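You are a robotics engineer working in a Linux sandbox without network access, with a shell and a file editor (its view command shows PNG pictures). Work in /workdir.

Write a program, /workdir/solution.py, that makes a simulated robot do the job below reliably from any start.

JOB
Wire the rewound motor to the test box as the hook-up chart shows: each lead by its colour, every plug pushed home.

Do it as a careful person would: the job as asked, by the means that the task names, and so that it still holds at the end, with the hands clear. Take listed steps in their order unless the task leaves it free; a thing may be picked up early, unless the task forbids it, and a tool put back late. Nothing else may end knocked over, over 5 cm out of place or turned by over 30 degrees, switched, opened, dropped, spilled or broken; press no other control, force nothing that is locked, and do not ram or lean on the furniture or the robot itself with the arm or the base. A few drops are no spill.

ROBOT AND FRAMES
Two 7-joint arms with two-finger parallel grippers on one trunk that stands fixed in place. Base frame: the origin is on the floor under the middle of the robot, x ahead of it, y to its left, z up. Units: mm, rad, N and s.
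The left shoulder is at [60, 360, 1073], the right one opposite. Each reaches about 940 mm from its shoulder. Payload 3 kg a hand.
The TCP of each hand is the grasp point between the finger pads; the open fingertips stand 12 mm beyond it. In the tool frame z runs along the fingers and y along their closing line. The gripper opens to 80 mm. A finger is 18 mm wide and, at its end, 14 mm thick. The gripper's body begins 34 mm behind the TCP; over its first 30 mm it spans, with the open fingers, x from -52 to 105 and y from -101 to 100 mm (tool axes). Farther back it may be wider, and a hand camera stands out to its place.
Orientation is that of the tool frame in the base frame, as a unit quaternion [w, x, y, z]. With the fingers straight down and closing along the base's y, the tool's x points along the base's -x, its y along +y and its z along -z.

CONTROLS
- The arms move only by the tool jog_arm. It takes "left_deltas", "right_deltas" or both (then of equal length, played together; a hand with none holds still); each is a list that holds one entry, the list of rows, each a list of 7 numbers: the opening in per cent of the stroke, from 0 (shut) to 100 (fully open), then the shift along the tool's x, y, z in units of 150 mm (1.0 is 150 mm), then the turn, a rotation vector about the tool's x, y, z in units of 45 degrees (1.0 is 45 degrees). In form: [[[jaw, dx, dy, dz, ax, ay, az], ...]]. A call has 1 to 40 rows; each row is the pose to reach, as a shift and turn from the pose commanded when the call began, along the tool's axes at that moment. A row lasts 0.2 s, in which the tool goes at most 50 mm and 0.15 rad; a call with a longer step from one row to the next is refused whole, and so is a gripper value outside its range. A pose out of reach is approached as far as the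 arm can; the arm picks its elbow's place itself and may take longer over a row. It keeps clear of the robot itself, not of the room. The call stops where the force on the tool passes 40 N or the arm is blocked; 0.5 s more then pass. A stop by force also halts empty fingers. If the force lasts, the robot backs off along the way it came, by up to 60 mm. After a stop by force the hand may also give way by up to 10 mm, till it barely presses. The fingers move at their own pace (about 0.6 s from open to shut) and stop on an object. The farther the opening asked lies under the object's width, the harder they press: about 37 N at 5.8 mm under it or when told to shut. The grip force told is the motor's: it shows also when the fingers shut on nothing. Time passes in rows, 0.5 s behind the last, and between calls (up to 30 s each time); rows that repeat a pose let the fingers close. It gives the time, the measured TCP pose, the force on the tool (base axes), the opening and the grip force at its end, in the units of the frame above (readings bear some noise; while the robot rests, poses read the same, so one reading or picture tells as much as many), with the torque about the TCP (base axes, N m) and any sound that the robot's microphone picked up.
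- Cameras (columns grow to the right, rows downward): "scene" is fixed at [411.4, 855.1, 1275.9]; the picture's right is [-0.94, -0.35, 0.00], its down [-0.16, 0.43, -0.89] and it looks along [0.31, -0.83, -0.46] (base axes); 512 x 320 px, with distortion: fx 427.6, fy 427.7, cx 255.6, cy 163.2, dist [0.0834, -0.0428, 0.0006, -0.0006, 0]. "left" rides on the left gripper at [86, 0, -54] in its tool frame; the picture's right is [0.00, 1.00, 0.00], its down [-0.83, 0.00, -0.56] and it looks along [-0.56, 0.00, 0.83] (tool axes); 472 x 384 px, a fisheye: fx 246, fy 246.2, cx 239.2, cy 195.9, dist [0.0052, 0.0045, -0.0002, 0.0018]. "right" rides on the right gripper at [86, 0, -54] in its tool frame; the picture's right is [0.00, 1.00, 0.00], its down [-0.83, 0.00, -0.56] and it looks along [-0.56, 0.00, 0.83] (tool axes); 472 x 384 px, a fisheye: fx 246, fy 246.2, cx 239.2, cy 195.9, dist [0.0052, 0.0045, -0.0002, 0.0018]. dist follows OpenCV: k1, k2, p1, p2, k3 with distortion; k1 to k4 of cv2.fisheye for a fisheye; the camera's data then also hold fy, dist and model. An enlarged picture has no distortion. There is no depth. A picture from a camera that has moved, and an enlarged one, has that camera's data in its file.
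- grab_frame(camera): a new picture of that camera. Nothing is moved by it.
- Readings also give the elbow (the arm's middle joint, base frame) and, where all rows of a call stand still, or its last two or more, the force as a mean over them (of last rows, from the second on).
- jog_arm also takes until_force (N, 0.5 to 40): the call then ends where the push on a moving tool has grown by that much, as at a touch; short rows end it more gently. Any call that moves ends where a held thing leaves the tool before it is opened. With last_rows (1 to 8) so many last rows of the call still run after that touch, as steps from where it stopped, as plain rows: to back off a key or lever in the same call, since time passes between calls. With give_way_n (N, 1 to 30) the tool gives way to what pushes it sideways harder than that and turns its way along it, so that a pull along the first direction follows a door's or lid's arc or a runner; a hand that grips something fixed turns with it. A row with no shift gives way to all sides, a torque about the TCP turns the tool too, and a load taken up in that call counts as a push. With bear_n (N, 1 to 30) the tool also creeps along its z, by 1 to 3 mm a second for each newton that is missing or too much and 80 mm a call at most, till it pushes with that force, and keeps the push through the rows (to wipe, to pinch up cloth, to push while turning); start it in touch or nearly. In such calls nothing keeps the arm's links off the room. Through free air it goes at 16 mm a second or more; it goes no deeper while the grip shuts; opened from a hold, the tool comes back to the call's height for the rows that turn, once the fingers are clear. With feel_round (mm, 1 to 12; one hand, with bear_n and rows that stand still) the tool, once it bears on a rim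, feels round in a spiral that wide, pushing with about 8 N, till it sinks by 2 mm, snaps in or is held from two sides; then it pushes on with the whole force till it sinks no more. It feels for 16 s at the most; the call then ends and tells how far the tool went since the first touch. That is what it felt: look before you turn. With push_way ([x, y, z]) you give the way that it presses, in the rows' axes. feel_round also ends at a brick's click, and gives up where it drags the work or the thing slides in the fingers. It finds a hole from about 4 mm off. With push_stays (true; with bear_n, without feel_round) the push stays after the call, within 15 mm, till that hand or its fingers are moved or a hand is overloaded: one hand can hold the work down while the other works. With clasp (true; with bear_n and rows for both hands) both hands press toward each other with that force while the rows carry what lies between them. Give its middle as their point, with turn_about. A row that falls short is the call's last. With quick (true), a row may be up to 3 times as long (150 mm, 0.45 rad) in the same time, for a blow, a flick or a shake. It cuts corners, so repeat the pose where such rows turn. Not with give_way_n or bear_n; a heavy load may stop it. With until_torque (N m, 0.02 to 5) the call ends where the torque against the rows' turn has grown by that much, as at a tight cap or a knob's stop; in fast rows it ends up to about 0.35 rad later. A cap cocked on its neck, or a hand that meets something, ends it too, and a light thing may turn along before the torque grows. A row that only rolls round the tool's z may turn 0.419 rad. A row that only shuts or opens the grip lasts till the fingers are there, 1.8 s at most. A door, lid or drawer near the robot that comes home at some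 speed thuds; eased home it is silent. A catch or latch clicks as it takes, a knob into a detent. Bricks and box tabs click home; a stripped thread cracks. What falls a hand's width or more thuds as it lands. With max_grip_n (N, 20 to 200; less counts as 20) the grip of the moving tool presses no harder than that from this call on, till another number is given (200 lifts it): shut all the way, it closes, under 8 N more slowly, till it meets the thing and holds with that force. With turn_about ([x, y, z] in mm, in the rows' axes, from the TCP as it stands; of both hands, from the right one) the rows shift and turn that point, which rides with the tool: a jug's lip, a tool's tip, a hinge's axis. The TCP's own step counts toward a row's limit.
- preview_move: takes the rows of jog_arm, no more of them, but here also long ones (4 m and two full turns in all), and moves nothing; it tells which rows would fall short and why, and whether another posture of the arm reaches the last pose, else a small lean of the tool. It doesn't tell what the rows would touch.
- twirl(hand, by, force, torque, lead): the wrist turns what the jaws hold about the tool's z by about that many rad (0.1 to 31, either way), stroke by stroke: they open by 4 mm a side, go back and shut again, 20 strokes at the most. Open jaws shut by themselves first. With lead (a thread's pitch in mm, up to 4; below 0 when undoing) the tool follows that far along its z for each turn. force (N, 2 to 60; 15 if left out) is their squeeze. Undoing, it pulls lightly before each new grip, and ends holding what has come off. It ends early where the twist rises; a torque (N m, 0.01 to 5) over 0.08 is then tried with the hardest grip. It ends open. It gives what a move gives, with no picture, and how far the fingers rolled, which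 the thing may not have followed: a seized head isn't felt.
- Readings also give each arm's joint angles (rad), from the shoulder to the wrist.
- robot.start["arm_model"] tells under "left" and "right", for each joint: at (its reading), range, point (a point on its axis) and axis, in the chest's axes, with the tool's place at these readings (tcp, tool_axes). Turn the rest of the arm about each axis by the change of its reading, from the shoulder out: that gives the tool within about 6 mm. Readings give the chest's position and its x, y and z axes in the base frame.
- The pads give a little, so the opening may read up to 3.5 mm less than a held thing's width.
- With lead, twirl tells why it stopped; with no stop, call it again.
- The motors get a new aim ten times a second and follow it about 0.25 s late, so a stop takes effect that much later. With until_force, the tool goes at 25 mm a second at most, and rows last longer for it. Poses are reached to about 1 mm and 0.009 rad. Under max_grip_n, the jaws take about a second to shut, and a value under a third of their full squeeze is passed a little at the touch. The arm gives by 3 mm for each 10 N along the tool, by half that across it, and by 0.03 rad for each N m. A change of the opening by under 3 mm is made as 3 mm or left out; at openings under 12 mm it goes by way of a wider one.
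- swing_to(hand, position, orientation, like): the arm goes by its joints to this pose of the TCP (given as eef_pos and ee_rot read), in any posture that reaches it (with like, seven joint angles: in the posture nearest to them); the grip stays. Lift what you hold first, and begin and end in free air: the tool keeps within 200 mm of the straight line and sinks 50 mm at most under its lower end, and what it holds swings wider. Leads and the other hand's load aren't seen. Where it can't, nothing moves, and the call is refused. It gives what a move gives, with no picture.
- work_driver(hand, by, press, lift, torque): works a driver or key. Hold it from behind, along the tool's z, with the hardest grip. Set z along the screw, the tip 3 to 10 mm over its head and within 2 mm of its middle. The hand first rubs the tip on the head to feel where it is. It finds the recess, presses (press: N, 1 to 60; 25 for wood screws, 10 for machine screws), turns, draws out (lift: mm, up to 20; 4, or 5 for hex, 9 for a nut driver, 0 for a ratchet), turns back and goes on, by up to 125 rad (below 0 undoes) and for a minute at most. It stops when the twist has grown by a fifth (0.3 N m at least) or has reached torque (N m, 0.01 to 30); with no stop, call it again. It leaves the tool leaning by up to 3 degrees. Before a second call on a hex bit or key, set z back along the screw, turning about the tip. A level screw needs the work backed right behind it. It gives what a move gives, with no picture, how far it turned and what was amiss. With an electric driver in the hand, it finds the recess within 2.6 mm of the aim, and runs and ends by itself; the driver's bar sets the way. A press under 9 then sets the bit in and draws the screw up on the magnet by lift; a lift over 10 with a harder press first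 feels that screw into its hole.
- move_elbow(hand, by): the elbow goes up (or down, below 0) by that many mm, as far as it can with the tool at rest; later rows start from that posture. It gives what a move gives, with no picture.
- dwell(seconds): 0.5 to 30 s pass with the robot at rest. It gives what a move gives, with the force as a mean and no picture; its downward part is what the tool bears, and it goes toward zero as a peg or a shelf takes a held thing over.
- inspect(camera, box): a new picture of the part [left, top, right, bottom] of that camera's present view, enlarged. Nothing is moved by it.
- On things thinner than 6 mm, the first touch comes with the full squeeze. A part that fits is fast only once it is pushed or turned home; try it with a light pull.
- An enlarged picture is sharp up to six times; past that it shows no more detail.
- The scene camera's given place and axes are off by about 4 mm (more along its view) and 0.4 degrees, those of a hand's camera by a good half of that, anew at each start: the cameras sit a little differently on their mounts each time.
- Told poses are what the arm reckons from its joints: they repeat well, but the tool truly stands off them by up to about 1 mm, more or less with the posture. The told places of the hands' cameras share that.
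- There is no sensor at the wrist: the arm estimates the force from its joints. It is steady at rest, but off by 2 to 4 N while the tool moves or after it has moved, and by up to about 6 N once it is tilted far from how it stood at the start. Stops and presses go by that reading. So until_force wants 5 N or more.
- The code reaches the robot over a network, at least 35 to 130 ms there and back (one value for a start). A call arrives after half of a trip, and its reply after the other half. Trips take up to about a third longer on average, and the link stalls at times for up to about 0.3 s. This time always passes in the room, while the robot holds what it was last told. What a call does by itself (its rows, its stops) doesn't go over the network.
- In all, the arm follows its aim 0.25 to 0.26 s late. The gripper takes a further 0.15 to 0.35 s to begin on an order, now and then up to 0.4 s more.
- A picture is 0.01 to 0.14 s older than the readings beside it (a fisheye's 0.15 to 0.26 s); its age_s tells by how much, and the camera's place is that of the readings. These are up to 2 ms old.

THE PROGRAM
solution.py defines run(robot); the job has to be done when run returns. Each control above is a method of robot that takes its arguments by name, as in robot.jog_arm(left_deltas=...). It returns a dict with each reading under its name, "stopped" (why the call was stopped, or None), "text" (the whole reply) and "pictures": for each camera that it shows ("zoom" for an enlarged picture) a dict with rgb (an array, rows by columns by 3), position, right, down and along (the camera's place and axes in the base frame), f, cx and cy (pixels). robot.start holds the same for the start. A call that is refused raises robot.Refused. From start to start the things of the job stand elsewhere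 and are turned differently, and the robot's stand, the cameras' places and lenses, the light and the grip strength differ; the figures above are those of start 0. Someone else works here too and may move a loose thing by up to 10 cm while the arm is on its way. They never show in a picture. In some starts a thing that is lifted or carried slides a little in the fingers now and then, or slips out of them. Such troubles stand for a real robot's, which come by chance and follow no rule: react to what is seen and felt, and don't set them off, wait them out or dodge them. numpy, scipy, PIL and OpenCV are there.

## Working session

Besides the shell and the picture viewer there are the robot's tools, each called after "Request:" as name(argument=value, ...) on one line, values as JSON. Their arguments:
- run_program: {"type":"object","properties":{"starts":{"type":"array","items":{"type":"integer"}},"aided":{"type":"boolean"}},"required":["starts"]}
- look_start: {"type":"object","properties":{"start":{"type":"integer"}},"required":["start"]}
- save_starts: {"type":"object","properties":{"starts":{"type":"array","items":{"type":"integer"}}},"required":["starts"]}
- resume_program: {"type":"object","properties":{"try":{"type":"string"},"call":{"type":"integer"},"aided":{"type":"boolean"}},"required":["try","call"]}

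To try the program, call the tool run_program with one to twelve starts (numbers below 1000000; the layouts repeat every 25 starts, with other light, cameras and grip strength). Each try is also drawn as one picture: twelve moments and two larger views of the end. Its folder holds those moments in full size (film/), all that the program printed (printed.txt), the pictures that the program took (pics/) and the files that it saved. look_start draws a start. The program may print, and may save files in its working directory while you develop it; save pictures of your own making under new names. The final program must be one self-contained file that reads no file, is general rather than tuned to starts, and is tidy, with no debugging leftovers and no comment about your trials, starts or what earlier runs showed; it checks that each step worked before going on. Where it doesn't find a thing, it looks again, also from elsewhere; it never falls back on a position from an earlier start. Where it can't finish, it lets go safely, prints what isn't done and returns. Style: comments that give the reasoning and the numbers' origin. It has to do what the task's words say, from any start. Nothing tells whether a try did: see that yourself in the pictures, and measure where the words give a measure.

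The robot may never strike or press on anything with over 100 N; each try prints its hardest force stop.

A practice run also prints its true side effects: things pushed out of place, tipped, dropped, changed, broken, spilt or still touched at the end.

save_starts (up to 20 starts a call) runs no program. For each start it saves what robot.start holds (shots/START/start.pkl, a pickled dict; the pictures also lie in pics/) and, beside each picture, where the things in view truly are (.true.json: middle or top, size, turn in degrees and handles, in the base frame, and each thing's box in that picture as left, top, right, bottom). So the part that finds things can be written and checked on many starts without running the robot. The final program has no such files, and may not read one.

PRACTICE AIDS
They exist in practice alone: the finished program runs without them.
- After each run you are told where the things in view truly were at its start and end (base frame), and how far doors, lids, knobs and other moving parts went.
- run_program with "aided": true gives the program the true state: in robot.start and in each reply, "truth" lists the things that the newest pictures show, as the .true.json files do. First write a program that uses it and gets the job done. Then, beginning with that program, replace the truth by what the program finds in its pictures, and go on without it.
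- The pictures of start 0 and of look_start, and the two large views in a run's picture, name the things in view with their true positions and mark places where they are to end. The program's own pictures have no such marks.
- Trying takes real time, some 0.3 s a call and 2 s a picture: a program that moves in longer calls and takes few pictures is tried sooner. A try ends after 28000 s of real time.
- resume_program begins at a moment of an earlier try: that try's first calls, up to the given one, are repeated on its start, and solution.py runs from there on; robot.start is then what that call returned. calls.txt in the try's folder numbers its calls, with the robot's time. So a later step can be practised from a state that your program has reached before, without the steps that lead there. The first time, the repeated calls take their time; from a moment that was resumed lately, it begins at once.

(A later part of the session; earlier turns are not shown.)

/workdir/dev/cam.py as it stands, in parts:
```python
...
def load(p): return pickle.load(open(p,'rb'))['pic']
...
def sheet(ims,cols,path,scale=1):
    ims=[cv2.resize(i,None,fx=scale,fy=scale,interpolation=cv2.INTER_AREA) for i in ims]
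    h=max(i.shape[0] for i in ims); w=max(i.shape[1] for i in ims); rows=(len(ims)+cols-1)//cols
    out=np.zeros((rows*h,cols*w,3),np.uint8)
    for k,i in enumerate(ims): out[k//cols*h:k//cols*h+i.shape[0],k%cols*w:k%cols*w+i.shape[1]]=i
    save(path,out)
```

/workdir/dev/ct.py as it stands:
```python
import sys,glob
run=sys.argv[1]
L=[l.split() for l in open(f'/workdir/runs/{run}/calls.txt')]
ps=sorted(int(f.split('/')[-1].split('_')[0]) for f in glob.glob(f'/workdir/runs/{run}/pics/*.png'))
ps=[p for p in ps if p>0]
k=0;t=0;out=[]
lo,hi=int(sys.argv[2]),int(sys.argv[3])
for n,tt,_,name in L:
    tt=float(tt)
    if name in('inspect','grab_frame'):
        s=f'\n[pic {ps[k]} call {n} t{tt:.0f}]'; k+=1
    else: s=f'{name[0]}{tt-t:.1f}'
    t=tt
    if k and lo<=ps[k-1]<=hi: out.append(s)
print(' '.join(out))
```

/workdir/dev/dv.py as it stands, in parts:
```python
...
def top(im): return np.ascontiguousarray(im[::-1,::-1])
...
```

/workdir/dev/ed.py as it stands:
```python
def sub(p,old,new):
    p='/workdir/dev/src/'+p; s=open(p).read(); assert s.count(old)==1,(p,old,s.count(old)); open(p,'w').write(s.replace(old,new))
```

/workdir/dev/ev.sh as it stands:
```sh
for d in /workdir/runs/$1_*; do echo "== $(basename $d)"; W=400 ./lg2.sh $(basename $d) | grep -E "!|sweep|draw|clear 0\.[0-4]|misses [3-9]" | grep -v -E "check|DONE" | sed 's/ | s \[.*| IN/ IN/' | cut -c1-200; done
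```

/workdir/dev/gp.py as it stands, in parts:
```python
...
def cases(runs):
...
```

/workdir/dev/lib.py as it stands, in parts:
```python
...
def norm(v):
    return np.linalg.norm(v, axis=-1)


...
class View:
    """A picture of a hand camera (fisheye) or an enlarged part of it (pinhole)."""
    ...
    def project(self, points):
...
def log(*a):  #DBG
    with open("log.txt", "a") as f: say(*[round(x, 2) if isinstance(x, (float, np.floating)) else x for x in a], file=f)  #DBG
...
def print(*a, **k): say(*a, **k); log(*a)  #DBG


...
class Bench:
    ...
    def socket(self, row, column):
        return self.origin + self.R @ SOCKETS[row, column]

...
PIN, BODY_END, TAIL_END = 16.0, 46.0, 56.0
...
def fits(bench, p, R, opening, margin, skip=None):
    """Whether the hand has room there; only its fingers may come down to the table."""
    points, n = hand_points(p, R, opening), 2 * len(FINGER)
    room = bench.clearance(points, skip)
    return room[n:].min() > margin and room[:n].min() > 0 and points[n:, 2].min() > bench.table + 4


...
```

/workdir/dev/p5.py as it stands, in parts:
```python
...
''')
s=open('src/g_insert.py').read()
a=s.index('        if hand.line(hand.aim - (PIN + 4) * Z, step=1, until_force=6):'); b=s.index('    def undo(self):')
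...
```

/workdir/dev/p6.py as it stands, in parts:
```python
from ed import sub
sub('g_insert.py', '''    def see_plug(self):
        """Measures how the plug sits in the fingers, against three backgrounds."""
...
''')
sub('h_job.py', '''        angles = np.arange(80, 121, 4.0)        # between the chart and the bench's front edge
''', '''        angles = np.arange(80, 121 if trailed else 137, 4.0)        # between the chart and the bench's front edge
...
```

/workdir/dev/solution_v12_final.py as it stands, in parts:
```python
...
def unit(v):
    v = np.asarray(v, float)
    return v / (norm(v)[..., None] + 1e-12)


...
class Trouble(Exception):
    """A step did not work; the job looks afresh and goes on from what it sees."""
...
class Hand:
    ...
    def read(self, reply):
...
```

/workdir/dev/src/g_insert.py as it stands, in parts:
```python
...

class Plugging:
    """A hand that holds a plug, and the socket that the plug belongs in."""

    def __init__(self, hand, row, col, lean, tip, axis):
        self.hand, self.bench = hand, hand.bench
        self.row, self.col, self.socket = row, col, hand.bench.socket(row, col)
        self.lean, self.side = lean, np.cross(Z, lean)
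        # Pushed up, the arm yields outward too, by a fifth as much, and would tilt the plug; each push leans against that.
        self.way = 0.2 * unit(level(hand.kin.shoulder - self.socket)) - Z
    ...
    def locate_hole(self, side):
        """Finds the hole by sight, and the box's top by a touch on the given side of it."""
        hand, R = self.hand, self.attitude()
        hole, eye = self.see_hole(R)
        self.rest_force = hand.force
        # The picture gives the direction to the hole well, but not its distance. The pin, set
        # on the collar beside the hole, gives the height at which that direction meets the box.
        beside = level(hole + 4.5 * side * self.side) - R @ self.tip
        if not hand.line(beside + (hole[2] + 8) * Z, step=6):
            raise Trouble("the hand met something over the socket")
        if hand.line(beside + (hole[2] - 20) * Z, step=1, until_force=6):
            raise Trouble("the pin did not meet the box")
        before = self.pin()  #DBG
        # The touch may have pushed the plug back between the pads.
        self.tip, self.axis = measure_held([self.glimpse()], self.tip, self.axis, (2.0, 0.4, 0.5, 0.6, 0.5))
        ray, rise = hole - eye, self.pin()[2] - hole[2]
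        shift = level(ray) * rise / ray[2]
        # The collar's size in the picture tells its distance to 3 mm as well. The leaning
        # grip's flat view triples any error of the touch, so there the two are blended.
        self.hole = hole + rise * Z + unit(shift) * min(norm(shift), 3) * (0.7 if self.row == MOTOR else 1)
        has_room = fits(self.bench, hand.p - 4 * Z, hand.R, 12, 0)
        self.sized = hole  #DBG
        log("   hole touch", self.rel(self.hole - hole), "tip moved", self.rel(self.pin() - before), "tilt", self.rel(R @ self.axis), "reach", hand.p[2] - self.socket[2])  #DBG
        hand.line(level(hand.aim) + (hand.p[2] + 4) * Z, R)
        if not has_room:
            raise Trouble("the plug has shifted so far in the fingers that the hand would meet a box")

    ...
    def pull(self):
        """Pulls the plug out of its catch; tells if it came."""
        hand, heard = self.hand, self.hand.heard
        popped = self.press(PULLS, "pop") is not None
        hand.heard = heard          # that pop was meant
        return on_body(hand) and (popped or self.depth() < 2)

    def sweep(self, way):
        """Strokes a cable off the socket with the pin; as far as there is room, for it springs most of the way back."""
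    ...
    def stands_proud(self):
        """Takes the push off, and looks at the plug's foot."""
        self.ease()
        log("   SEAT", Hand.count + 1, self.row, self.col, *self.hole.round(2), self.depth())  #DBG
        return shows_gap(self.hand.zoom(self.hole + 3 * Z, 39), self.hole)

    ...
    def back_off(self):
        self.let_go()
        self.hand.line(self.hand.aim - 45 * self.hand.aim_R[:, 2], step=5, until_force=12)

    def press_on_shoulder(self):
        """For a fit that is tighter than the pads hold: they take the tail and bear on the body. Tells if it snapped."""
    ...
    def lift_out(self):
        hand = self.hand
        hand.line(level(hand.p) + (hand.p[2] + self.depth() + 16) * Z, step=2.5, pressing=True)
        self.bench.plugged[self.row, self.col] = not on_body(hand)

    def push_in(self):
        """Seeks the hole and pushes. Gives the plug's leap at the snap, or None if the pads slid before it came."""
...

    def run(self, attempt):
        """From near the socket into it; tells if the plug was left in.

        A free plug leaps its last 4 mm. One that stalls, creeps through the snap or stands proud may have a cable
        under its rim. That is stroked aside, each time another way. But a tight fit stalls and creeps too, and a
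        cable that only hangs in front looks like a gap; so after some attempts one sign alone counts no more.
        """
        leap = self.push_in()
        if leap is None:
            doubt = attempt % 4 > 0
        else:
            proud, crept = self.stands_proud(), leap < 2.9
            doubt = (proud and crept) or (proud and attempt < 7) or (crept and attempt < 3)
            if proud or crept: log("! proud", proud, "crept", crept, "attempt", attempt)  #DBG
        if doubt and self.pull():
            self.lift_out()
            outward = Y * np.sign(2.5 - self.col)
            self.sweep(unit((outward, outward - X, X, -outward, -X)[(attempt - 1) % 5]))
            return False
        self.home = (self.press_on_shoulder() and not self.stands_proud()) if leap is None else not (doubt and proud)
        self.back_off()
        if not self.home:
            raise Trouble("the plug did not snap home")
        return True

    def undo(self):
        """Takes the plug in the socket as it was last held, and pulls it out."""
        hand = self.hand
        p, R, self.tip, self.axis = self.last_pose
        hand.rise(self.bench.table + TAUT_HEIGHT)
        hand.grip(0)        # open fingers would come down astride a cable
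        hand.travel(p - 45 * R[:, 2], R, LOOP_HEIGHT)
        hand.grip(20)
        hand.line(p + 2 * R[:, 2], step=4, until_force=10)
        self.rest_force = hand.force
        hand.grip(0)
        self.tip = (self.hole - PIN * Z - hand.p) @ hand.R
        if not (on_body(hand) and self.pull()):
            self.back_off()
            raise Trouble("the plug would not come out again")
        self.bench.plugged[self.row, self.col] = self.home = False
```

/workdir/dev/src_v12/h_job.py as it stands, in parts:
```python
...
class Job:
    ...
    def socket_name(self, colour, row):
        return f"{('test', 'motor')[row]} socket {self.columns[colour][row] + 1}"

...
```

View /workdir/dev/m1.png

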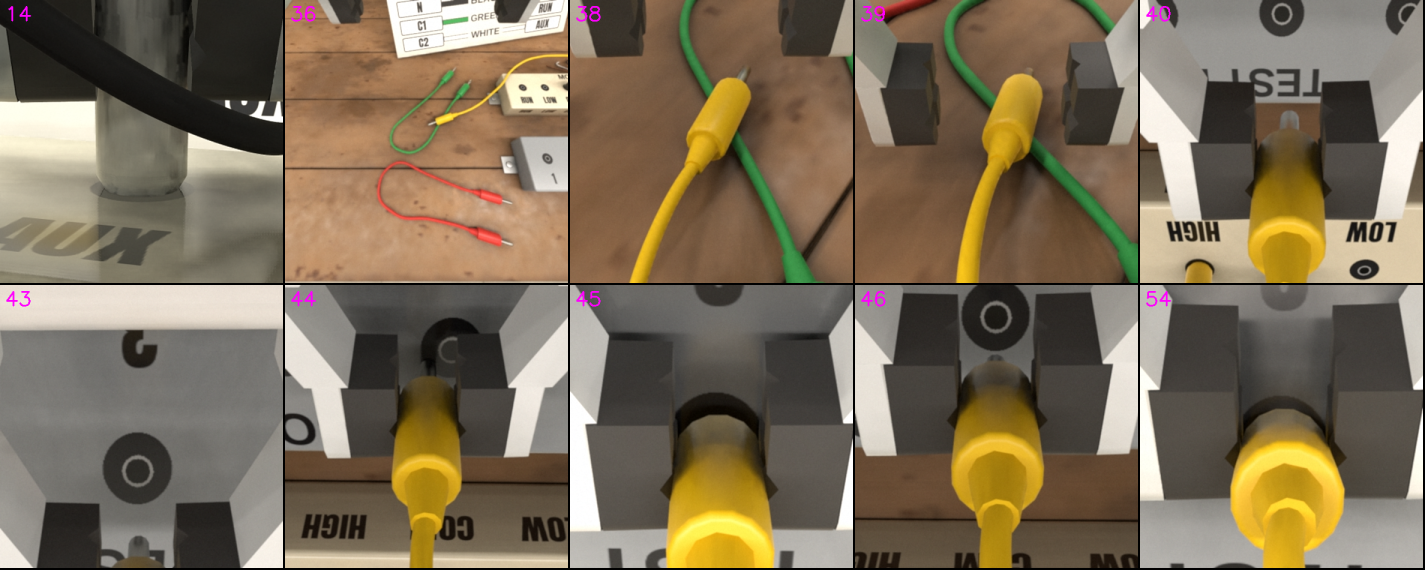

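```bash
cd /workdir/runs; for f in 0[4-7]*/printed.txt 07[89]*/log.txt; do awk -v f=$f '/hole touch/{r=$NF} /DATA/{n++; if(r<35) print f,r,$2,$3,$(NF-2),$NF}' $f; done | sort -k2 -n | head -20; cat 0[4-7]*/printed.txt | grep -c DATA; cd ../dev; python3 - <<'E'
from ed import sub
sub('g_insert.py','''        has_room = fits(self.bench, hand.p - 4 * Z, hand.R, 12, 0)
''','''        # With the plug home, the fingers reach up to 15 mm below the TCP; the rest of the hand can be turned up.
        has_room = hand.p[2] - PIN - 15 > self.socket[2] and fits(self.bench, hand.p - 4 * Z, hand.R, 12, 0)
''')
E
python3 build.py
```

```text
078_start41/log.txt 26.7 left 0 -14.72] 0.09
078_start41/log.txt 28.8 left 0 -15.16] 3.7
053_start154/printed.txt 31.7 right 0 -15.45] 4.9
537
1887 lines
```

Request:
run_program(starts=[41,113,66,40,64,33])

```text
start 41: the program ran to its end; ended at 1390 s after 771 calls; force stops 1, the hardest at 40 N; side effects: none; picture: runs/080_start41/film.png
truly, at the start (base frame, mm): red test lead middle [605.0, 233.0, 722.0]; red plug middle [558.0, 139.0, 726.0], turned -6.0 degrees; red plug middle [601.0, 128.0, 726.0], turned 145.0 degrees; blue test lead middle [595.0, -389.0, 723.0]; blue plug middle [587.0, -284.0, 726.0], turned 162.0 degrees; blue plug middle [631.0, -290.0, 726.0], turned 104.0 degrees; yellow test lead middle [679.0, 315.0, 723.0]; yellow plug middle [657.0, 210.0, 726.0], turned 114.0 degrees; yellow plug middle [697.0, 214.0, 727.0], turned -37.0 degrees; black test lead middle [688.0, -382.0, 723.0]; black plug middle [676.0, -277.0, 726.0], turned 164.0 degrees; black plug middle [720.0, -282.0, 726.0], turned 3.0 degrees; green test lead middle [744.0, 257.0, 724.0]; green plug middle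 [776.0, 156.0, 726.0], turned -150.0 degrees; green plug middle [814.0, 177.0, 726.0], turned -151.0 degrees; white test lead middle [792.0, -367.0, 723.0]
truly, at the end (base frame, mm): red test lead middle [737.0, 56.0, 788.0]; red plug middle [762.0, 10.0, 772.0], turned 167.0 degrees; red plug middle [647.0, 50.0, 772.0], turned -46.0 degrees; blue test lead middle [732.0, -54.0, 830.0]; blue plug middle [647.0, 10.0, 772.0], turned 49.0 degrees; blue plug middle [762.0, -150.0, 772.0], turned 13.0 degrees; yellow test lead middle [753.0, -26.0, 805.0]; yellow plug middle [647.0, -30.0, 772.0], turned 173.0 degrees; yellow plug middle [762.0, -70.0, 772.0], turned 168.0 degrees; black test lead middle [743.0, -83.0, 808.0]; black plug middle [762.0, -30.0, 772.0], turned 14.0 degrees; black plug middle [647.0, -70.0, 772.0], turned -169.0 degrees; green test lead middle [720.0, -31.0, 836.0]; green plug middle [762.0, 50.0, 772.0], turned 166.0 degrees; green plug middle [647.0, -110.0, 772.0], turned -105.0 degrees; white test lead middle [739.0, -153.0, 788.0]
The chart asks for red from test socket 1 to motor socket 2; yellow from test socket 3 to motor socket 4; green from test socket 5 to motor socket 1; blue from test socket 2 to motor socket 6; black from test socket 4 to motor socket 3; white from test socket 6 to motor socket 5 (counted from the left).
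With the red lead, the fingers did not close on the red lead alone.
All twelve plugs have snapped home.

start 113: the program ran to its end; ended at 1497 s after 822 calls; force stops 0; side effects: none; picture: runs/080_start113/film.png
truly, at the start (base frame, mm): red test lead middle [583.0, 354.0, 722.0]; red plug middle [549.0, 254.0, 726.0], turned -1.0 degrees; red plug middle [593.0, 249.0, 726.0], turned 161.0 degrees; blue test lead middle [597.0, -288.0, 724.0]; blue plug middle [551.0, -187.0, 726.0], turned 15.0 degrees; blue plug middle [597.0, -188.0, 726.0], turned -166.0 degrees; yellow test lead middle [695.0, 356.0, 722.0]; yellow plug middle [654.0, 259.0, 726.0], turned -7.0 degrees; yellow plug middle [697.0, 251.0, 726.0], turned 161.0 degrees; black test lead middle [662.0, -286.0, 723.0]; black plug middle [648.0, -187.0, 726.0], turned 176.0 degrees; black plug middle [690.0, -180.0, 726.0], turned 173.0 degrees; green test lead middle [832.0, 403.0, 722.0]; green plug middle [768.0, 319.0, 726.0], turned -20.0 degrees; green plug middle [808.0, 300.0, 726.0], turned 148.0 degrees; white test lead middle [820.0, -293.0, 723.0]
truly, at the end (base frame, mm): red test lead middle [738.0, 155.0, 788.0]; red plug middle [762.0, 110.0, 772.0], turned 170.0 degrees; red plug middle [647.0, 150.0, 772.0], turned -63.0 degrees; blue test lead middle [713.0, 13.0, 796.0]; blue plug middle [762.0, -50.0, 772.0], turned 11.0 degrees; blue plug middle [647.0, 110.0, 772.0], turned -109.0 degrees; yellow test lead middle [726.0, 65.0, 840.0]; yellow plug middle [762.0, 30.0, 772.0], turned 171.0 degrees; yellow plug middle [647.0, 70.0, 772.0], turned -7.0 degrees; black test lead middle [730.0, 13.0, 793.0]; black plug middle [762.0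, 70.0, 772.0], turned 11.0 degrees; black plug middle [647.0, 30.0, 772.0], turned -27.0 degrees; green test lead middle [721.0, 74.0, 839.0]; green plug middle [762.0, 150.0, 772.0], turned 169.0 degrees; green plug middle [647.0, -10.0, 772.0], turned -95.0 degrees; white test lead middle [730.0, -62.0, 792.0]
The chart asks for red from test socket 1 to motor socket 2; yellow from test socket 3 to motor socket 4; green from test socket 5 to motor socket 1; blue from test socket 2 to motor socket 6; black from test socket 4 to motor socket 3; white from test socket 6 to motor socket 5 (counted from the left).
All twelve plugs have snapped home.

start 66: the program ran to its end; ended at 1261 s after 721 calls; force stops 0; side effects: none; picture: runs/080_start66/film.png
truly, at the start (base frame, mm): red test lead middle [605.0, 233.0, 722.0]; red plug middle [558.0, 139.0, 726.0], turned -6.0 degrees; red plug middle [601.0, 128.0, 726.0], turned 145.0 degrees; blue test lead middle [595.0, -389.0, 723.0]; blue plug middle [587.0, -284.0, 726.0], turned 162.0 degrees; blue plug middle [631.0, -290.0, 726.0], turned 104.0 degrees; yellow test lead middle [679.0, 315.0, 723.0]; yellow plug middle [657.0, 210.0, 726.0], turned 114.0 degrees; yellow plug middle [697.0, 214.0, 727.0], turned -37.0 degrees; black test lead middle [688.0, -382.0, 723.0]; black plug middle [676.0, -277.0, 726.0], turned 164.0 degrees; black plug middle [720.0, -282.0, 726.0], turned 3.0 degrees; green test lead middle [744.0, 257.0, 724.0]; green plug middle [776.0, 156.0, 726.0], turned -150.0 degrees; green plug middle [814.0, 177.0, 726.0], turned -151.0 degrees; white test lead middle [792.0, -367.0, 723.0]
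truly, at the end (base frame, mm): red test lead middle [737.0, 55.0, 789.0]; red plug middle [762.0, 10.0, 772.0], turned 166.0 degrees; red plug middle [647.0, 50.0, 772.0], turned -47.0 degrees; blue test lead middle [726.0, -60.0, 828.0]; blue plug middle [762.0, -150.0, 772.0], turned 23.0 degrees; blue plug middle [647.0, 10.0, 772.0], turned -74.0 degrees; yellow test lead middle [753.0, -26.0, 807.0]; yellow plug middle [647.0, -30.0, 772.0], turned 170.0 degrees; yellow plug middle [762.0, -70.0, 772.0], turned 169.0 degrees; black test lead middle [742.0, -83.0, 811.0]; black plug middle [762.0, -30.0, 772.0], turned 24.0 degrees; black plug middle [647.0, -70.0, 772.0], turned 174.0 degrees; green test lead middle [722.0, -32.0, 832.0]; green plug middle [762.0, 50.0, 772.0], turned 165.0 degrees; green plug middle [647.0, -110.0, 772.0], turned -93.0 degrees; white test lead middle [738.0, -152.0, 789.0]
The chart asks for red from test socket 1 to motor socket 2; yellow from test socket 3 to motor socket 4; green from test socket 5 to motor socket 1; blue from test socket 2 to motor socket 6; black from test socket 4 to motor socket 3; white from test socket 6 to motor socket 5 (counted from the left).
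With the yellow lead, something lies under the fingers beside the yellow plug.
All twelve plugs have snapped home.

start 40: the program ran to its end; ended at 1273 s after 703 calls; force stops 0; side effects: none; picture: runs/080_start40/film.png
truly, at the start (base frame, mm): red test lead middle [593.0, 317.0, 724.0]; red plug middle [569.0, 213.0, 726.0], turned 175.0 degrees; red plug middle [615.0, 215.0, 726.0], turned -168.0 degrees; blue test lead middle [558.0, -364.0, 723.0]; blue plug middle [557.0, -259.0, 726.0], turned 158.0 degrees; blue plug middle [600.0, -267.0, 726.0], turned 101.0 degrees; yellow test lead middle [632.0, 298.0, 722.0]; yellow plug middle [669.0, 199.0, 726.0], turned 38.0 degrees; yellow plug middle [706.0, 223.0, 726.0], turned -160.0 degrees; black test lead middle [676.0, -348.0, 723.0]; black plug middle [653.0, -245.0, 726.0], turned 170.0 degrees; black plug middle [697.0, -245.0, 726.0], turned 9.0 degrees; green test lead middle [795.0, 287.0, 722.0]; green plug middle [756.0, 189.0, 726.0], turned -4.0 degrees; green plug middle [799.0, 182.0, 726.0], turned 164.0 degrees; white test lead middle [810.0, -359.0, 723.0]
truly, at the end (base frame, mm): red test lead middle [737.0, 55.0, 788.0]; red plug middle [762.0, 10.0, 772.0], turned 163.0 degrees; red plug middle [647.0, 50.0, 772.0], turned -50.0 degrees; blue test lead middle [725.0, -62.0, 839.0]; blue plug middle [762.0, -150.0, 772.0], turned 18.0 degrees; blue plug middle [647.0, 10.0, 772.0], turned -81.0 degrees; yellow test lead middle [724.0, -50.0, 826.0]; yellow plug middle [762.0, -70.0, 772.0], turned 172.0 degrees; yellow plug middle [647.0, -30.0, 772.0], turned -4.0 degrees; black test lead middle [724.0, -77.0, 838.0]; black plug middle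 [762.0, -30.0, 772.0], turned 17.0 degrees; black plug middle [647.0, -70.0, 772.0], turned -169.0 degrees; green test lead middle [723.0, -25.0, 834.0]; green plug middle [762.0, 50.0, 772.0], turned 168.0 degrees; green plug middle [647.0, -110.0, 772.0], turned -91.0 degrees; white test lead middle [737.0, -168.0, 826.0]
The chart asks for red from test socket 1 to motor socket 2; yellow from test socket 3 to motor socket 4; green from test socket 5 to motor socket 1; blue from test socket 2 to motor socket 6; black from test socket 4 to motor socket 3; white from test socket 6 to motor socket 5 (counted from the left).
All twelve plugs have snapped home.

start 64: the program ran to its end; ended at 1560 s after 837 calls; force stops 0; side effects: none; picture: runs/080_start64/film.png
truly, at the start (base frame, mm): red test lead middle [634.0, 214.0, 722.0]; red plug middle [632.0, 108.0, 726.0], turned 17.0 degrees; red plug middle [675.0, 117.0, 726.0], turned 179.0 degrees; blue test lead middle [614.0, -475.0, 723.0]; blue plug middle [630.0, -371.0, 726.0], turned 149.0 degrees; blue plug middle [671.0, -387.0, 726.0], turned 92.0 degrees; yellow test lead middle [747.0, 161.0, 722.0]; yellow plug middle [723.0, 59.0, 726.0], turned 3.0 degrees; yellow plug middle [767.0, 58.0, 726.0], turned 171.0 degrees; black test lead middle [761.0, -470.0, 723.0]; black plug middle [736.0, -368.0, 726.0], turned 172.0 degrees; black plug middle [780.0, -367.0, 726.0], turned 10.0 degrees; green test lead middle [843.0, 181.0, 722.0]; green plug middle [805.0, 83.0, 726.0], turned -3.0 degrees; green plug middle [849.0, 76.0, 726.0], turned 165.0 degrees; white test lead middle [854.0, -499.0, 723.0]
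truly, at the end (base frame, mm): red test lead middle [786.0, -45.0, 787.0]; red plug middle [812.0, -90.0, 772.0], turned 169.0 degrees; red plug middle [697.0, -50.0, 772.0], turned -63.0 degrees; blue test lead middle [763.0, -189.0, 794.0]; blue plug middle [812.0, -250.0, 772.0], turned 11.0 degrees; blue plug middle [697.0, -90.0, 772.0], turned -97.0 degrees; yellow test lead middle [788.0, -109.0, 812.0]; yellow plug middle [812.0, -170.0, 772.0], turned -97.0 degrees; yellow plug middle [697.0, -130.0, 772.0], turned 8.0 degrees; black test lead middle [759.0, -116.0, 813.0]; black plug middle [812.0, -130.0, 772.0], turned 10.0 degrees; black plug middle [697.0, -170.0, 772.0], turned -175.0 degrees; green test lead middle [770.0, -127.0, 828.0]; green plug middle [812.0, -50.0, 772.0], turned 169.0 degrees; green plug middle [697.0, -210.0, 772.0], turned -86.0 degrees; white test lead middle [751.0, -220.0, 854.0]
The chart asks for red from test socket 1 to motor socket 2; yellow from test socket 3 to motor socket 4; green from test socket 5 to motor socket 1; blue from test socket 2 to motor socket 6; black from test socket 4 to motor socket 3; white from test socket 6 to motor socket 5 (counted from the left).
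All twelve plugs have snapped home.

start 33: the program ran to its end; ended at 1557 s after 823 calls; force stops 0; side effects: none; picture: runs/080_start33/film.png
truly, at the start (base frame, mm): red test lead middle [606.0, 185.0, 722.0]; red plug middle [607.0, 80.0, 726.0], turned 18.0 degrees; red plug middle [650.0, 89.0, 726.0], turned 180.0 degrees; blue test lead middle [632.0, -420.0, 723.0]; blue plug middle [635.0, -315.0, 726.0], turned 156.0 degrees; blue plug middle [677.0, -325.0, 726.0], turned 100.0 degrees; yellow test lead middle [782.0, 229.0, 724.0]; yellow plug middle [709.0, 153.0, 726.0], turned 147.0 degrees; yellow plug middle [746.0, 130.0, 726.0], turned 148.0 degrees; black test lead middle [716.0, -442.0, 723.0]; black plug middle [728.0, -338.0, 726.0], turned 151.0 degrees; black plug middle [769.0, -352.0, 726.0], turned -9.0 degrees; green test lead middle [858.0, 241.0, 724.0]; green plug middle [854.0, 137.0, 726.0], turned 10.0 degrees; green plug middle [898.0, 143.0, 726.0], turned 10.0 degrees; white test lead middle [876.0, -459.0, 723.0]
truly, at the end (base frame, mm): red test lead middle [762.0, -7.0, 795.0]; red plug middle [812.0, -40.0, 772.0], turned 169.0 degrees; red plug middle [697.0, 0.0, 772.0], turned -155.0 degrees; blue test lead middle [778.0, -107.0, 818.0]; blue plug middle [812.0, -200.0, 772.0], turned 14.0 degrees; blue plug middle [697.0, -40.0, 772.0], turned -80.0 degrees; yellow test lead middle [791.0, -80.0, 797.0]; yellow plug middle [812.0, -120.0, 772.0], turned 171.0 degrees; yellow plug middle [697.0, -80.0, 772.0], turned -171.0 degrees; black test lead middle [791.0, -135.0, 809.0]; black plug middle [812.0, -80.0, 772.0], turned 14.0 degrees; black plug middle [697.0, -120.0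, 772.0], turned -173.0 degrees; green test lead middle [758.0, -59.0, 816.0]; green plug middle [697.0, -160.0, 772.0], turned 99.0 degrees; green plug middle [812.0, 0.0, 772.0], turned 161.0 degrees; white test lead middle [787.0, -204.0, 789.0]
The chart asks for red from test socket 1 to motor socket 2; yellow from test socket 3 to motor socket 4; green from test socket 5 to motor socket 1; blue from test socket 2 to motor socket 6; black from test socket 4 to motor socket 3; white from test socket 6 to motor socket 5 (counted from the left).
All twelve plugs have snapped home.
```

```bash
cd /workdir/dev; ./ev.sh 080 | sed 's/SEAT[^|]*| //g'; grep -n -B8 -A5 "passed its limit" ../runs/080_start41/log.txt | cut -c1-170; cat > seats.py <<'E'
from gp import *
ims={}
for d,n,v,row,col,hole,sock,depth,tag in cases(sys.argv[1:]):
    im=top(cv2.getRectSubPix(v.rgb,(260,260),tuple(map(float,v.project(hole+3*Z)))))
    ims[d,row,col]=im
sheet([ims[k] for k in sorted(ims)],12,0.42)
E
python3 seats.py 080
```

```text
== 080_start113
[53] red 1 False IN left clear 0.66 misses 5 press 20 err [0.33 0.23 -16.52] leap 5.76 reach 43.0 | 
[65] white 1 False IN right clear 0.51 misses 0 press 22 err [1.99 0.04 -15.97] leap 5.5 reach 42.9 | ! proud True crept False attempt 1 | 
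    [75] ! heard: pop sweep [0. 12. 2.] [0. -50. 2.] | IN right clear 0.61 misses 0 press 22 err [0.39 -0.2 -15.94] leap 5.39 reach 43.4 | ! proud True crept F
    [81] ! heard: pop sweep [8.49 8.49 2.] [-35.36 -35.36 2.] | rest <white [730 -175 724] yaw -120 s 1.00> way -100 lean 0.0 | IN right clear 0.64 misses 1 press 26 err [0.9 -0.05 -18.13] leap 9.91 r
    [87] ! heard: pop sweep [-12. 0. 2.] [50. 0. 2.] | IN right clear 0.61 misses 0 press 22 err [1.11 0.06 -15.71] leap 5.4 reach 40.9 | 
[95] green 1 False IN left clear 0.63 misses 3 press 20 err [0.07 0.31 -16.5] leap 5.53 reach 42.5 | 
== 080_start33
== 080_start40
[21] yellow 1 False IN left clear 0.74 misses 3 press 24 err [0.51 -0.15 -19.91] leap 6.05 reach 41.2 | 
[77] green 1 False IN left clear 0.72 misses 5 press 22 err [1.39 -0.12 -17.53] leap 5.95 reach 41.8 | 
[89] blue 1 False IN right clear 0.63 misses 3 press 24 err [0.59 0.31 -16.59] leap 5.39 reach 41.5 | 
== 080_start41
    [144] ! stopped left [682.8 141.6 732.4] the force on the tool passed its limit at 40 N (the readings are from after the stop); the commanded pose is now the measured one [-1.6 -0.4 0.6] 
    [144] ! With the red lead, the fingers did not close on the red lead alone. 
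== 080_start64
[9] black 1 False IN right clear 0.64 misses 4 press 22 err [3.51 -0.34 -15.67] leap 7.81 reach 42.1 | SEAT 31 1 2 809
== 080_start66
    [37] ! With the yellow lead, something lies under the fingers beside the yellow plug. 
449-   picture 141 left t 1247.5
450-   picture 142 left t 1249.3
451-search red [673.27 146.32 724.6 ] [<red [674.6 144.3 724.6] yaw 140 dip -0 s 0.94>]
452-   pick left <red [674.6 144.3 724.6] yaw 140 dip -0 s 0.94> <grip -90 skew 0 open 26>
453-   picture 143 left t 1260.6
454-   close <red [676.2 146.1 724.6] yaw 140 dip -0 s 0.96>
455-   picture 144 left t 1263.1
456-   close <red [676.7 146.7 724.6] yaw 140 dip -0 s 0.95>
457:   stopped left [682.8 141.6 732.4] stopped in row 1 (left hand): the force on the tool passed its limit at 40 N (the readings are from after the stop); the commanded
458-   gripped 15.1 z 0.3 [ 0.11  0.89  0.24  1.69 -0.33  0.61 -3.3 ]
459-With the red lead, the fingers did not close on the red lead alone.
460-===== red 0 True
461-   picture 145 left t 1290.2
462-   picture 146 left t 1292.1
```

View /workdir/dev/m1.png

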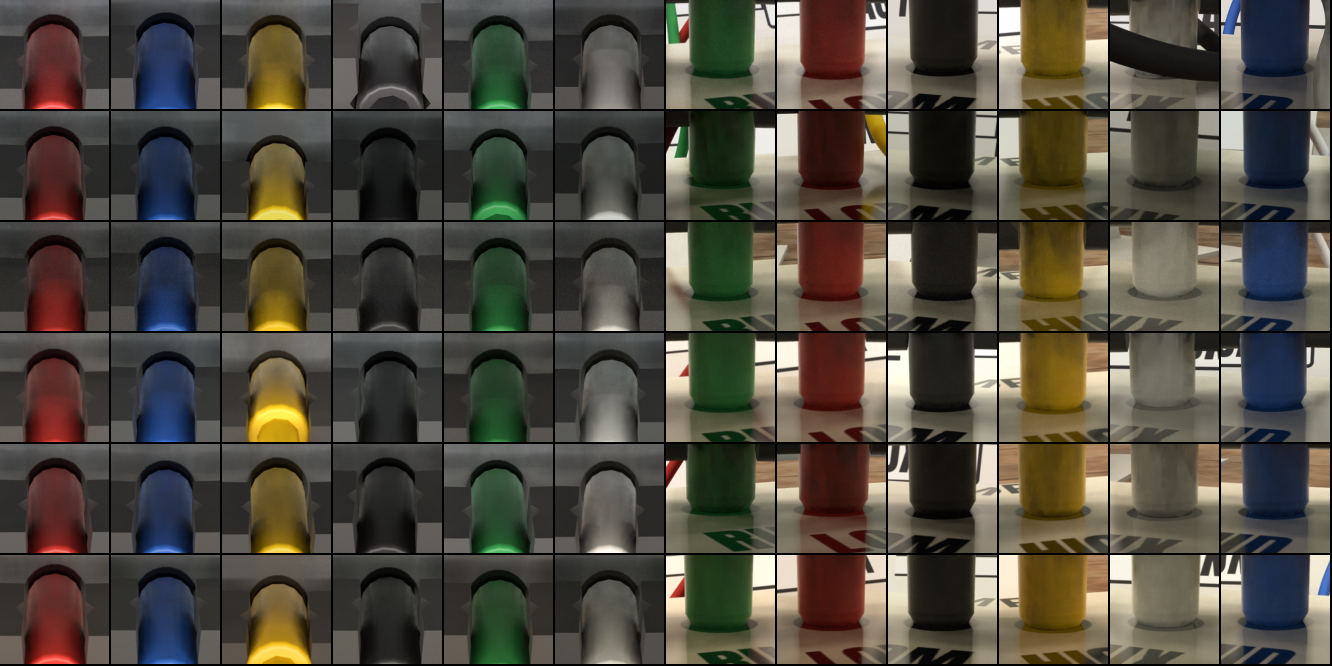

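```bash
cd /workdir/dev; cp solution_v12_final.py ../solution.py; python3 sh.py 4 0.65 080_start113 75 81 87 93 080_start41 141 143 144 145; grep -n "def grip" -A14 src/b_arm.py | cut -c1-150; sed -n 462,472p ../runs/080_start41/log.txt | cut -c1-150
```

```text
114:    def grip(self, jaw):
115-        """Opens or shuts the fingers to `jaw` mm; the call lasts till they are there."""
116-        self.line(jaw=jaw, hold=2, pressing=True)
117-        self.last_grip = self.q
118-
119-    def holds(self):
120-        return self.jaw == 0 and self.width > 1
121-
122-    def swing(self, p, R, q):
123-        """A move by the joints, to the posture nearest to q; tells if the robot found a way."""
124-        x, y, z, w = Rotation.from_matrix(R).as_quat().tolist()
125-        try:
126-            self.read(self.robot.swing_to(hand=self.side, position=p.tolist(), orientation=[w, x, y, z], like=q.tolist()))
127-        except self.robot.Refused as refusal:  #DBG
128-            log("   swing refused", refusal, p, q, self.q)  #DBG
   picture 146 left t 1292.1
search red [674.61 144.29 724.6 ] [<red [675.2 144.7 724.6] yaw 140 dip -0 s 0.94>]
   pick left <red [675.2 144.7 724.6] yaw 140 dip -0 s 0.94> <grip -90 skew 15 open 31>
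   picture 147 left t 1302.5
   close <red [677.5 147.4 724.6] yaw 139 dip -0 s 0.94>
   picture 148 left t 1305.0
   close <red [677.4 147.3 724.6] yaw 140 dip -0 s 0.96>
   gripped 11.6 z 0.5 [ 0.29  0.86  0.04  1.7  -0.06  0.58 -3.21]
   prior [-39.32   0.     8.  ] [-1.  0.  0.]
   picture 149 left t 1323.2
   picture 150 left t 1324.9
```

View /workdir/dev/m1.png

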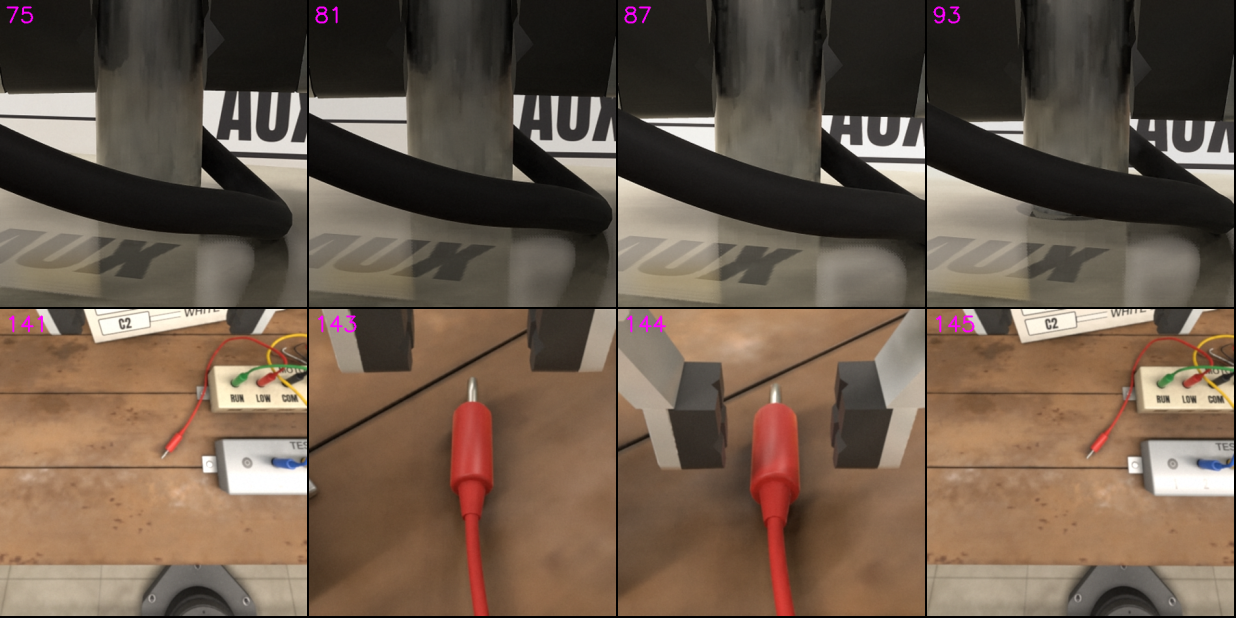

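```bash
cd /workdir/dev; python3 - <<'E'
from ed import sub
s=open('src/g_insert.py').read()
i=s.index('    def run(self, attempt):'); j=s.index('    def undo(self):')
s=s[:i]+'''    def run(self, attempt):
        """From near the socket into it; tells if the plug was left in.

        A free plug leaps its last 4 mm. One that stalls, creeps through the snap or stands proud may have a cable
        under its rim. That is stroked aside, each time another way. But a tight fit stalls and creeps too, and a
        cable that only lies in front looks like a gap; so one sign alone is not worth many attempts.
        """
        leap = self.push_in()
        proud = leap is not None and self.stands_proud()
        crept = leap is None or leap < (4.0 if proud else 2.9)
        if proud or crept: log("! proud", proud, "crept", crept, "attempt", attempt)  #DBG
        again = attempt % 4 if leap is None else (proud and crept) or ((proud or crept) and attempt < 3)
        if again and self.pull():
            self.lift_out()
            outward = Y * np.sign(2.5 - self.col)
            self.sweep(unit((outward, outward - X, X, -outward, -X)[(attempt - 1) % 5]))
            return False
        if leap is None or again:       # a pull that failed may have loosened it
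            self.home = (leap is not None or self.press_on_shoulder()) and not self.stands_proud()
        else:
            self.home = True
            if proud:
                print(f"The plug in {socket_name(self.row, self.col)} snapped in freely, but its foot was not seen to be down.")
        self.back_off()
        if not self.home:
            raise Trouble("the plug did not snap home")
        return True

'''+s[j:]
s=s.replace('''class Plugging:''','''def socket_name(row, col):
    return f"{('test', 'motor')[row]} socket {col + 1}"


class Plugging:''')
open('src/g_insert.py','w').write(s)
sub('h_job.py','''        return f"{('test', 'motor')[row]} socket {self.columns[colour][row] + 1}"''','''        return socket_name(row, self.columns[colour][row])''')
E
python3 build.py --final; awk 'length>128' ../solution.py; grep -n -w "log" ../solution.py | grep -v "np.log\|log " | head; diff solution_v12_final.py ../solution.py | grep -c '^[<>]'; cp -r src src_v13; cp ../solution.py solution_v13_final.py; sed -n '/^def collar_edge/,/^# ------/p' ../solution.py | head -50
```

```text
1832 lines
81
def collar_edge(view, image, centres, reach):
    """How much brighter it is `reach` pixels outside collars than inside: up to 1, at 60 points from the far side round."""
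    away = np.degrees(np.arctan2(*(centres[0] - view.eye)[1::-1]))
    at = view.project(centres[:, None] + SOCKET_RADIUS * heading(away + np.arange(0, 360, 6.0)))
    along = np.roll(at, 1, 1) - np.roll(at, -1, 1)
    out = unit(along[..., ::-1] * (1, -1))
    out *= np.sign(np.sum(out * (at - at.mean(1, keepdims=True)), -1, keepdims=True))
    return np.tanh((sample(image, at + reach * out) - sample(image, at - reach * out)) / 40)


def measure_socket(view, guess):
    """The middle of the dark collar near `guess`, and how clear its edge is: over 0.5 if nothing hides it."""
    def contrast(centres, image, reach):
        return collar_edge(view, image, centres, reach).mean(1)

    coarse, fine = (cv2.GaussianBlur(view.rgb.astype(np.float32).mean(-1), (0, 0), blur) for blur in (4.0, 1.5))
    steps = np.arange(-11, 11.1, 1.0)
    centres = guess + np.stack(np.meshgrid(steps, steps, steps[3:-3]), -1).reshape(-1, 3)
    centre = climb(lambda c: contrast(c, coarse, 4.0), centres[contrast(centres, coarse, 6.0).argmax()], (1, 1, 1), 10)[0]
    return climb(lambda c: contrast(c, fine, 1.0), centre, (0.3, 0.3, 0.3), 20)


def shows_gap(view, hole):
    """Tells if the plug in a hole stands proud of the box: then its body's colour ends short of the collar."""
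    sight = view.eye - hole
    toward = unit(level(sight))
    across = np.cross(Z, toward)
    image = cv2.GaussianBlur(np.sqrt(view.rgb.astype(np.float32)), (0, 0), 2.0)
    # The collar's near half shows, within a millimetre or so of where the hole was found.
    shifts = grid(-2, 2.1, -3, 3.1, 0, 0.125).reshape(-1, 3) @ (across, np.cross(unit(sight), across), toward)
    edge = collar_edge(view, 15 * image.mean(-1), hole + shifts, 2.0)[:, 15:46].mean(1)
    centre = hole + shifts[np.argmax(edge - 0.02 * norm(shifts) ** 2)]
    # A band on the body from just over its chamfer up; from a steep view the rim seems higher.
    heights = 1.2 + sight[2] / (sight @ toward) + np.arange(0, 3.5, 0.25)
    angles = np.radians(np.linspace(-45, 45, 15))[:, None]
    band = centre + heights[:, None, None] * Z + 5.5 * (np.cos(angles) * toward + np.sin(angles) * across)
    # Over that height, shading changes the colour by 1.5 at most, and a gap as wide as a squashed cable by 4 or more.
    return norm(np.ptp(view.sample(image, band), axis=0)).mean() > 2.5


# ---------------------------------------------------------------- ways to hold a plug
```

Request:
run_program(starts=[113,13])

```text
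start 113: the program ran to its end; ended at 1293 s after 729 calls; force stops 0; side effects: none; picture: runs/081_start113/film.png
truly, at the start (base frame, mm): red test lead middle [583.0, 354.0, 722.0]; red plug middle [549.0, 254.0, 726.0], turned -1.0 degrees; red plug middle [593.0, 249.0, 726.0], turned 161.0 degrees; blue test lead middle [597.0, -288.0, 724.0]; blue plug middle [551.0, -187.0, 726.0], turned 15.0 degrees; blue plug middle [597.0, -188.0, 726.0], turned -166.0 degrees; yellow test lead middle [695.0, 356.0, 722.0]; yellow plug middle [654.0, 259.0, 726.0], turned -7.0 degrees; yellow plug middle [697.0, 251.0, 726.0], turned 161.0 degrees; black test lead middle [662.0, -286.0, 723.0]; black plug middle [648.0, -187.0, 726.0], turned 176.0 degrees; black plug middle [690.0, -180.0, 726.0], turned 173.0 degrees; green test lead middle [832.0, 403.0, 722.0]; green plug middle [768.0, 319.0, 726.0], turned -20.0 degrees; green plug middle [808.0, 300.0, 726.0], turned 148.0 degrees; white test lead middle [820.0, -293.0, 723.0]
truly, at the end (base frame, mm): red test lead middle [737.0, 155.0, 788.0]; red plug middle [762.0, 110.0, 772.0], turned 169.0 degrees; red plug middle [647.0, 150.0, 772.0], turned -59.0 degrees; blue test lead middle [706.0, 8.0, 799.0]; blue plug middle [762.0, -50.0, 772.0], turned 17.0 degrees; blue plug middle [647.0, 110.0, 772.0], turned -135.0 degrees; yellow test lead middle [729.0, 67.0, 844.0]; yellow plug middle [762.0, 30.0, 772.0], turned 165.0 degrees; yellow plug middle [647.0, 70.0, 772.0], turned 0.0 degrees; black test lead middle [696.0, 83.0, 809.0]; black plug middle [762.0, 70.0, 772.0], turned 8.0 degrees; black plug middle [647.0, 30.0, 772.0], turned -163.0 degrees; green test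 lead middle [718.0, 73.0, 831.0]; green plug middle [762.0, 150.0, 772.0], turned 171.0 degrees; green plug middle [647.0, -10.0, 772.0], turned -90.0 degrees; white test lead middle [735.0, -61.0, 791.0]
The chart asks for red from test socket 1 to motor socket 2; yellow from test socket 3 to motor socket 4; green from test socket 5 to motor socket 1; blue from test socket 2 to motor socket 6; black from test socket 4 to motor socket 3; white from test socket 6 to motor socket 5 (counted from the left).
All twelve plugs have snapped home.

start 13: the program ran to its end; ended at 1453 s after 781 calls; force stops 0; side effects: none; picture: runs/081_start13/film.png
truly, at the start (base frame, mm): red test lead middle [583.0, 354.0, 722.0]; red plug middle [549.0, 254.0, 726.0], turned -1.0 degrees; red plug middle [593.0, 249.0, 726.0], turned 161.0 degrees; blue test lead middle [597.0, -288.0, 724.0]; blue plug middle [551.0, -187.0, 726.0], turned 15.0 degrees; blue plug middle [597.0, -188.0, 726.0], turned -166.0 degrees; yellow test lead middle [695.0, 356.0, 722.0]; yellow plug middle [654.0, 259.0, 726.0], turned -7.0 degrees; yellow plug middle [697.0, 251.0, 726.0], turned 161.0 degrees; black test lead middle [662.0, -286.0, 723.0]; black plug middle [648.0, -187.0, 726.0], turned 176.0 degrees; black plug middle [690.0, -180.0, 726.0], turned 173.0 degrees; green test lead middle [832.0, 403.0, 722.0]; green plug middle [768.0, 319.0, 726.0], turned -20.0 degrees; green plug middle [808.0, 300.0, 726.0], turned 148.0 degrees; white test lead middle [820.0, -293.0, 723.0]
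truly, at the end (base frame, mm): red test lead middle [738.0, 153.0, 789.0]; red plug middle [762.0, 110.0, 772.0], turned 152.0 degrees; red plug middle [647.0, 150.0, 772.0], turned -47.0 degrees; blue test lead middle [708.0, 19.0, 845.0]; blue plug middle [647.0, 110.0, 772.0], turned -152.0 degrees; blue plug middle [762.0, -50.0, 772.0], turned 26.0 degrees; yellow test lead middle [709.0, 21.0, 840.0]; yellow plug middle [762.0, 30.0, 772.0], turned 158.0 degrees; yellow plug middle [647.0, 70.0, 772.0], turned -1.0 degrees; black test lead middle [705.0, 68.0, 851.0]; black plug middle [762.0, 70.0, 772.0], turned 13.0 degrees; black plug middle [647.0, 30.0, 772.0], turned -170.0 degrees; green test lead middle [698.0, 88.0, 827.0]; green plug middle [647.0, -10.0, 772.0], turned 65.0 degrees; green plug middle [762.0, 150.0, 772.0], turned 150.0 degrees; white test lead middle [735.0, -67.0, 799.0]
The chart asks for red from test socket 1 to motor socket 2; yellow from test socket 3 to motor socket 4; green from test socket 5 to motor socket 1; blue from test socket 2 to motor socket 6; black from test socket 4 to motor socket 3; white from test socket 6 to motor socket 5 (counted from the left).
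With the green lead, the left hand did not get there.
All twelve plugs have snapped home.
```

```bash
cd /workdir/dev; cat > feet.py <<'E'
from dv import *
import sys
ims=[]
for a in sys.argv[1:]:
    run,x,y=a.split(','); x=float(x);y=float(y)      # first test socket
    socks={(r,c):np.array([x+115*r,y-40*c,763]) for r in (0,1) for c in range(6)}
    got={}
    for f in sorted(glob.glob(f'/workdir/runs/{run}/pics/*_zoom.png'),key=lambda f:int(f.split('/')[-1].split('_')[0])):
        pic=json.load(open(f[:-3]+'json'))
        if pic['f']<1250: continue
        pic['rgb']=cv2.imread(f)[...,::-1]; v=View(pic,None,None,0)
        for k,s in socks.items():
            if norm(s-v.eye)<140 and norm(v.project(s)-v.centre)<110: got[k]=top(v.rgb[96:-96,96:-96])
    ims+=[got.get(k,np.zeros((280,280,3),np.uint8)) for k in socks]
sheet(ims,12,0.42)
E
python3 feet.py 081_start113,647,150 081_start13,647,150; grep -n "did not get there" -B42 src/b_arm.py | grep -v DBG | cut -c1-150; python3 ct.py 081_start13 0 900 | awk 'NF>17 || /s[0-9].* s[0-9].* s[0-9].* s[0-9].* s[0-9].* s[0-9]/' | cut -c1-220 | tail -9
```

```text
172-            # From 380 mm up, a held lead hangs clear of the table and the boxes.
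173-            gentle = min(height, self.bench.table + (TAUT_HEIGHT if self.jaw else 380)) - self.aim[2]
174-            if gentle < 3 or self.line(self.aim + gentle * Z, step=5, until_force=12):
175-                if height < self.aim[2] + 3 or self.line(level(self.aim) + height * Z):
176-                    return
177-            if "left the tool" in self.stopped:
178-                raise Trouble("the plug has slipped out of the fingers")
179-            self.slacken(twist)
180-        raise Trouble(f"the {self.side} hand is caught")
181-
182-    def travel(self, p, R, over, roll=np.inf):
183-        """Goes up till the hand is `over` mm above the table, across, and down to the pose."""
184-        def lifted(point, R):
185-            drop = (np.vstack(hand_parts(self.jaw)) @ R[2]).min()
186-            return level(point) + Z * max(point[2], self.bench.table + over - drop)
187-
188-        # Open fingers may carry a loop along; that is to show in the gentle rise, and not in a fast swing.
189-        self.rise(max(lifted(self.aim, self.aim_R)[2], self.bench.table + TAUT_HEIGHT * (self.jaw > 0)))
190-        for end in np.linspace(lifted(p, R), p, 4):
191-            goal = self.posture(end, R, 0, roll)
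192-            if goal is not None:
193-                break
194-        else:
195-            raise Trouble("no posture reaches the place")
196-        # Left to itself the arm runs into its joints' stops in a large turn, and one long swing
197-        # strays too far. So the joints' way is cut into pieces, each put back on the straight line;
198-        # nearer to the robot where the fingers point at it, or the wrist would meet the chart.
199-        start, first = self.p, self.q
200-        n = int(np.ceil(np.abs(goal - first).max() / 0.9))
201-        for s in np.arange(1, n) / n:
202-            q = first[None] + s * (goal - first)
203-            between = self.kin.forward(q)[1][0]
204-            at = lifted(start + s * (end - start), between) + 200 * min(between[0, 2], 0) * X
205-            q = self.kin.inverse(at, between, q)[0]
206-            at, between = self.kin.forward(q)[:2]
207-            self.swing(at[0], between[0], q[0])
208-        if not self.swing(end, R, goal) and np.abs(goal - self.q).max() < 1.2:
209-            self.line(end, R)
210-        there = norm(self.p - end) < 8 and norm(rotvec(self.R.T @ R)) < 0.15
211-        if there and norm(end - p) > 1:
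212-            self.line(p, R)
213-        if not there or self.stopped or norm(self.p - p) > 8:
214:            raise Trouble(f"the {self.side} hand did not get there")
[pic 426 call 378 t693] j1.1 j2.2 j1.6 j8.8 j7.3 j1.5 s3.4 s1.7 j8.6 j1.1 s1.6 s1.6 j1.0 j5.0 j6.3 j3.4 j1.6 j8.8 j1.4 s1.8 s1.6 j2.1 
[pic 511 call 457 t872] j1.1 j2.2 j1.8 j5.1 s2.1 j1.2 j1.7 j1.6 j8.7 j1.8 s1.5 s1.5 j1.9 
[pic 592 call 535 t1023] j1.1 j2.3 j1.6 j5.0 s2.1 s2.0 s2.0 s2.3 s2.0 s2.0 j1.3 j1.7 j1.4 j8.7 j1.8 s1.9 s1.8 s1.9 s1.8 s1.8 j2.1 
```

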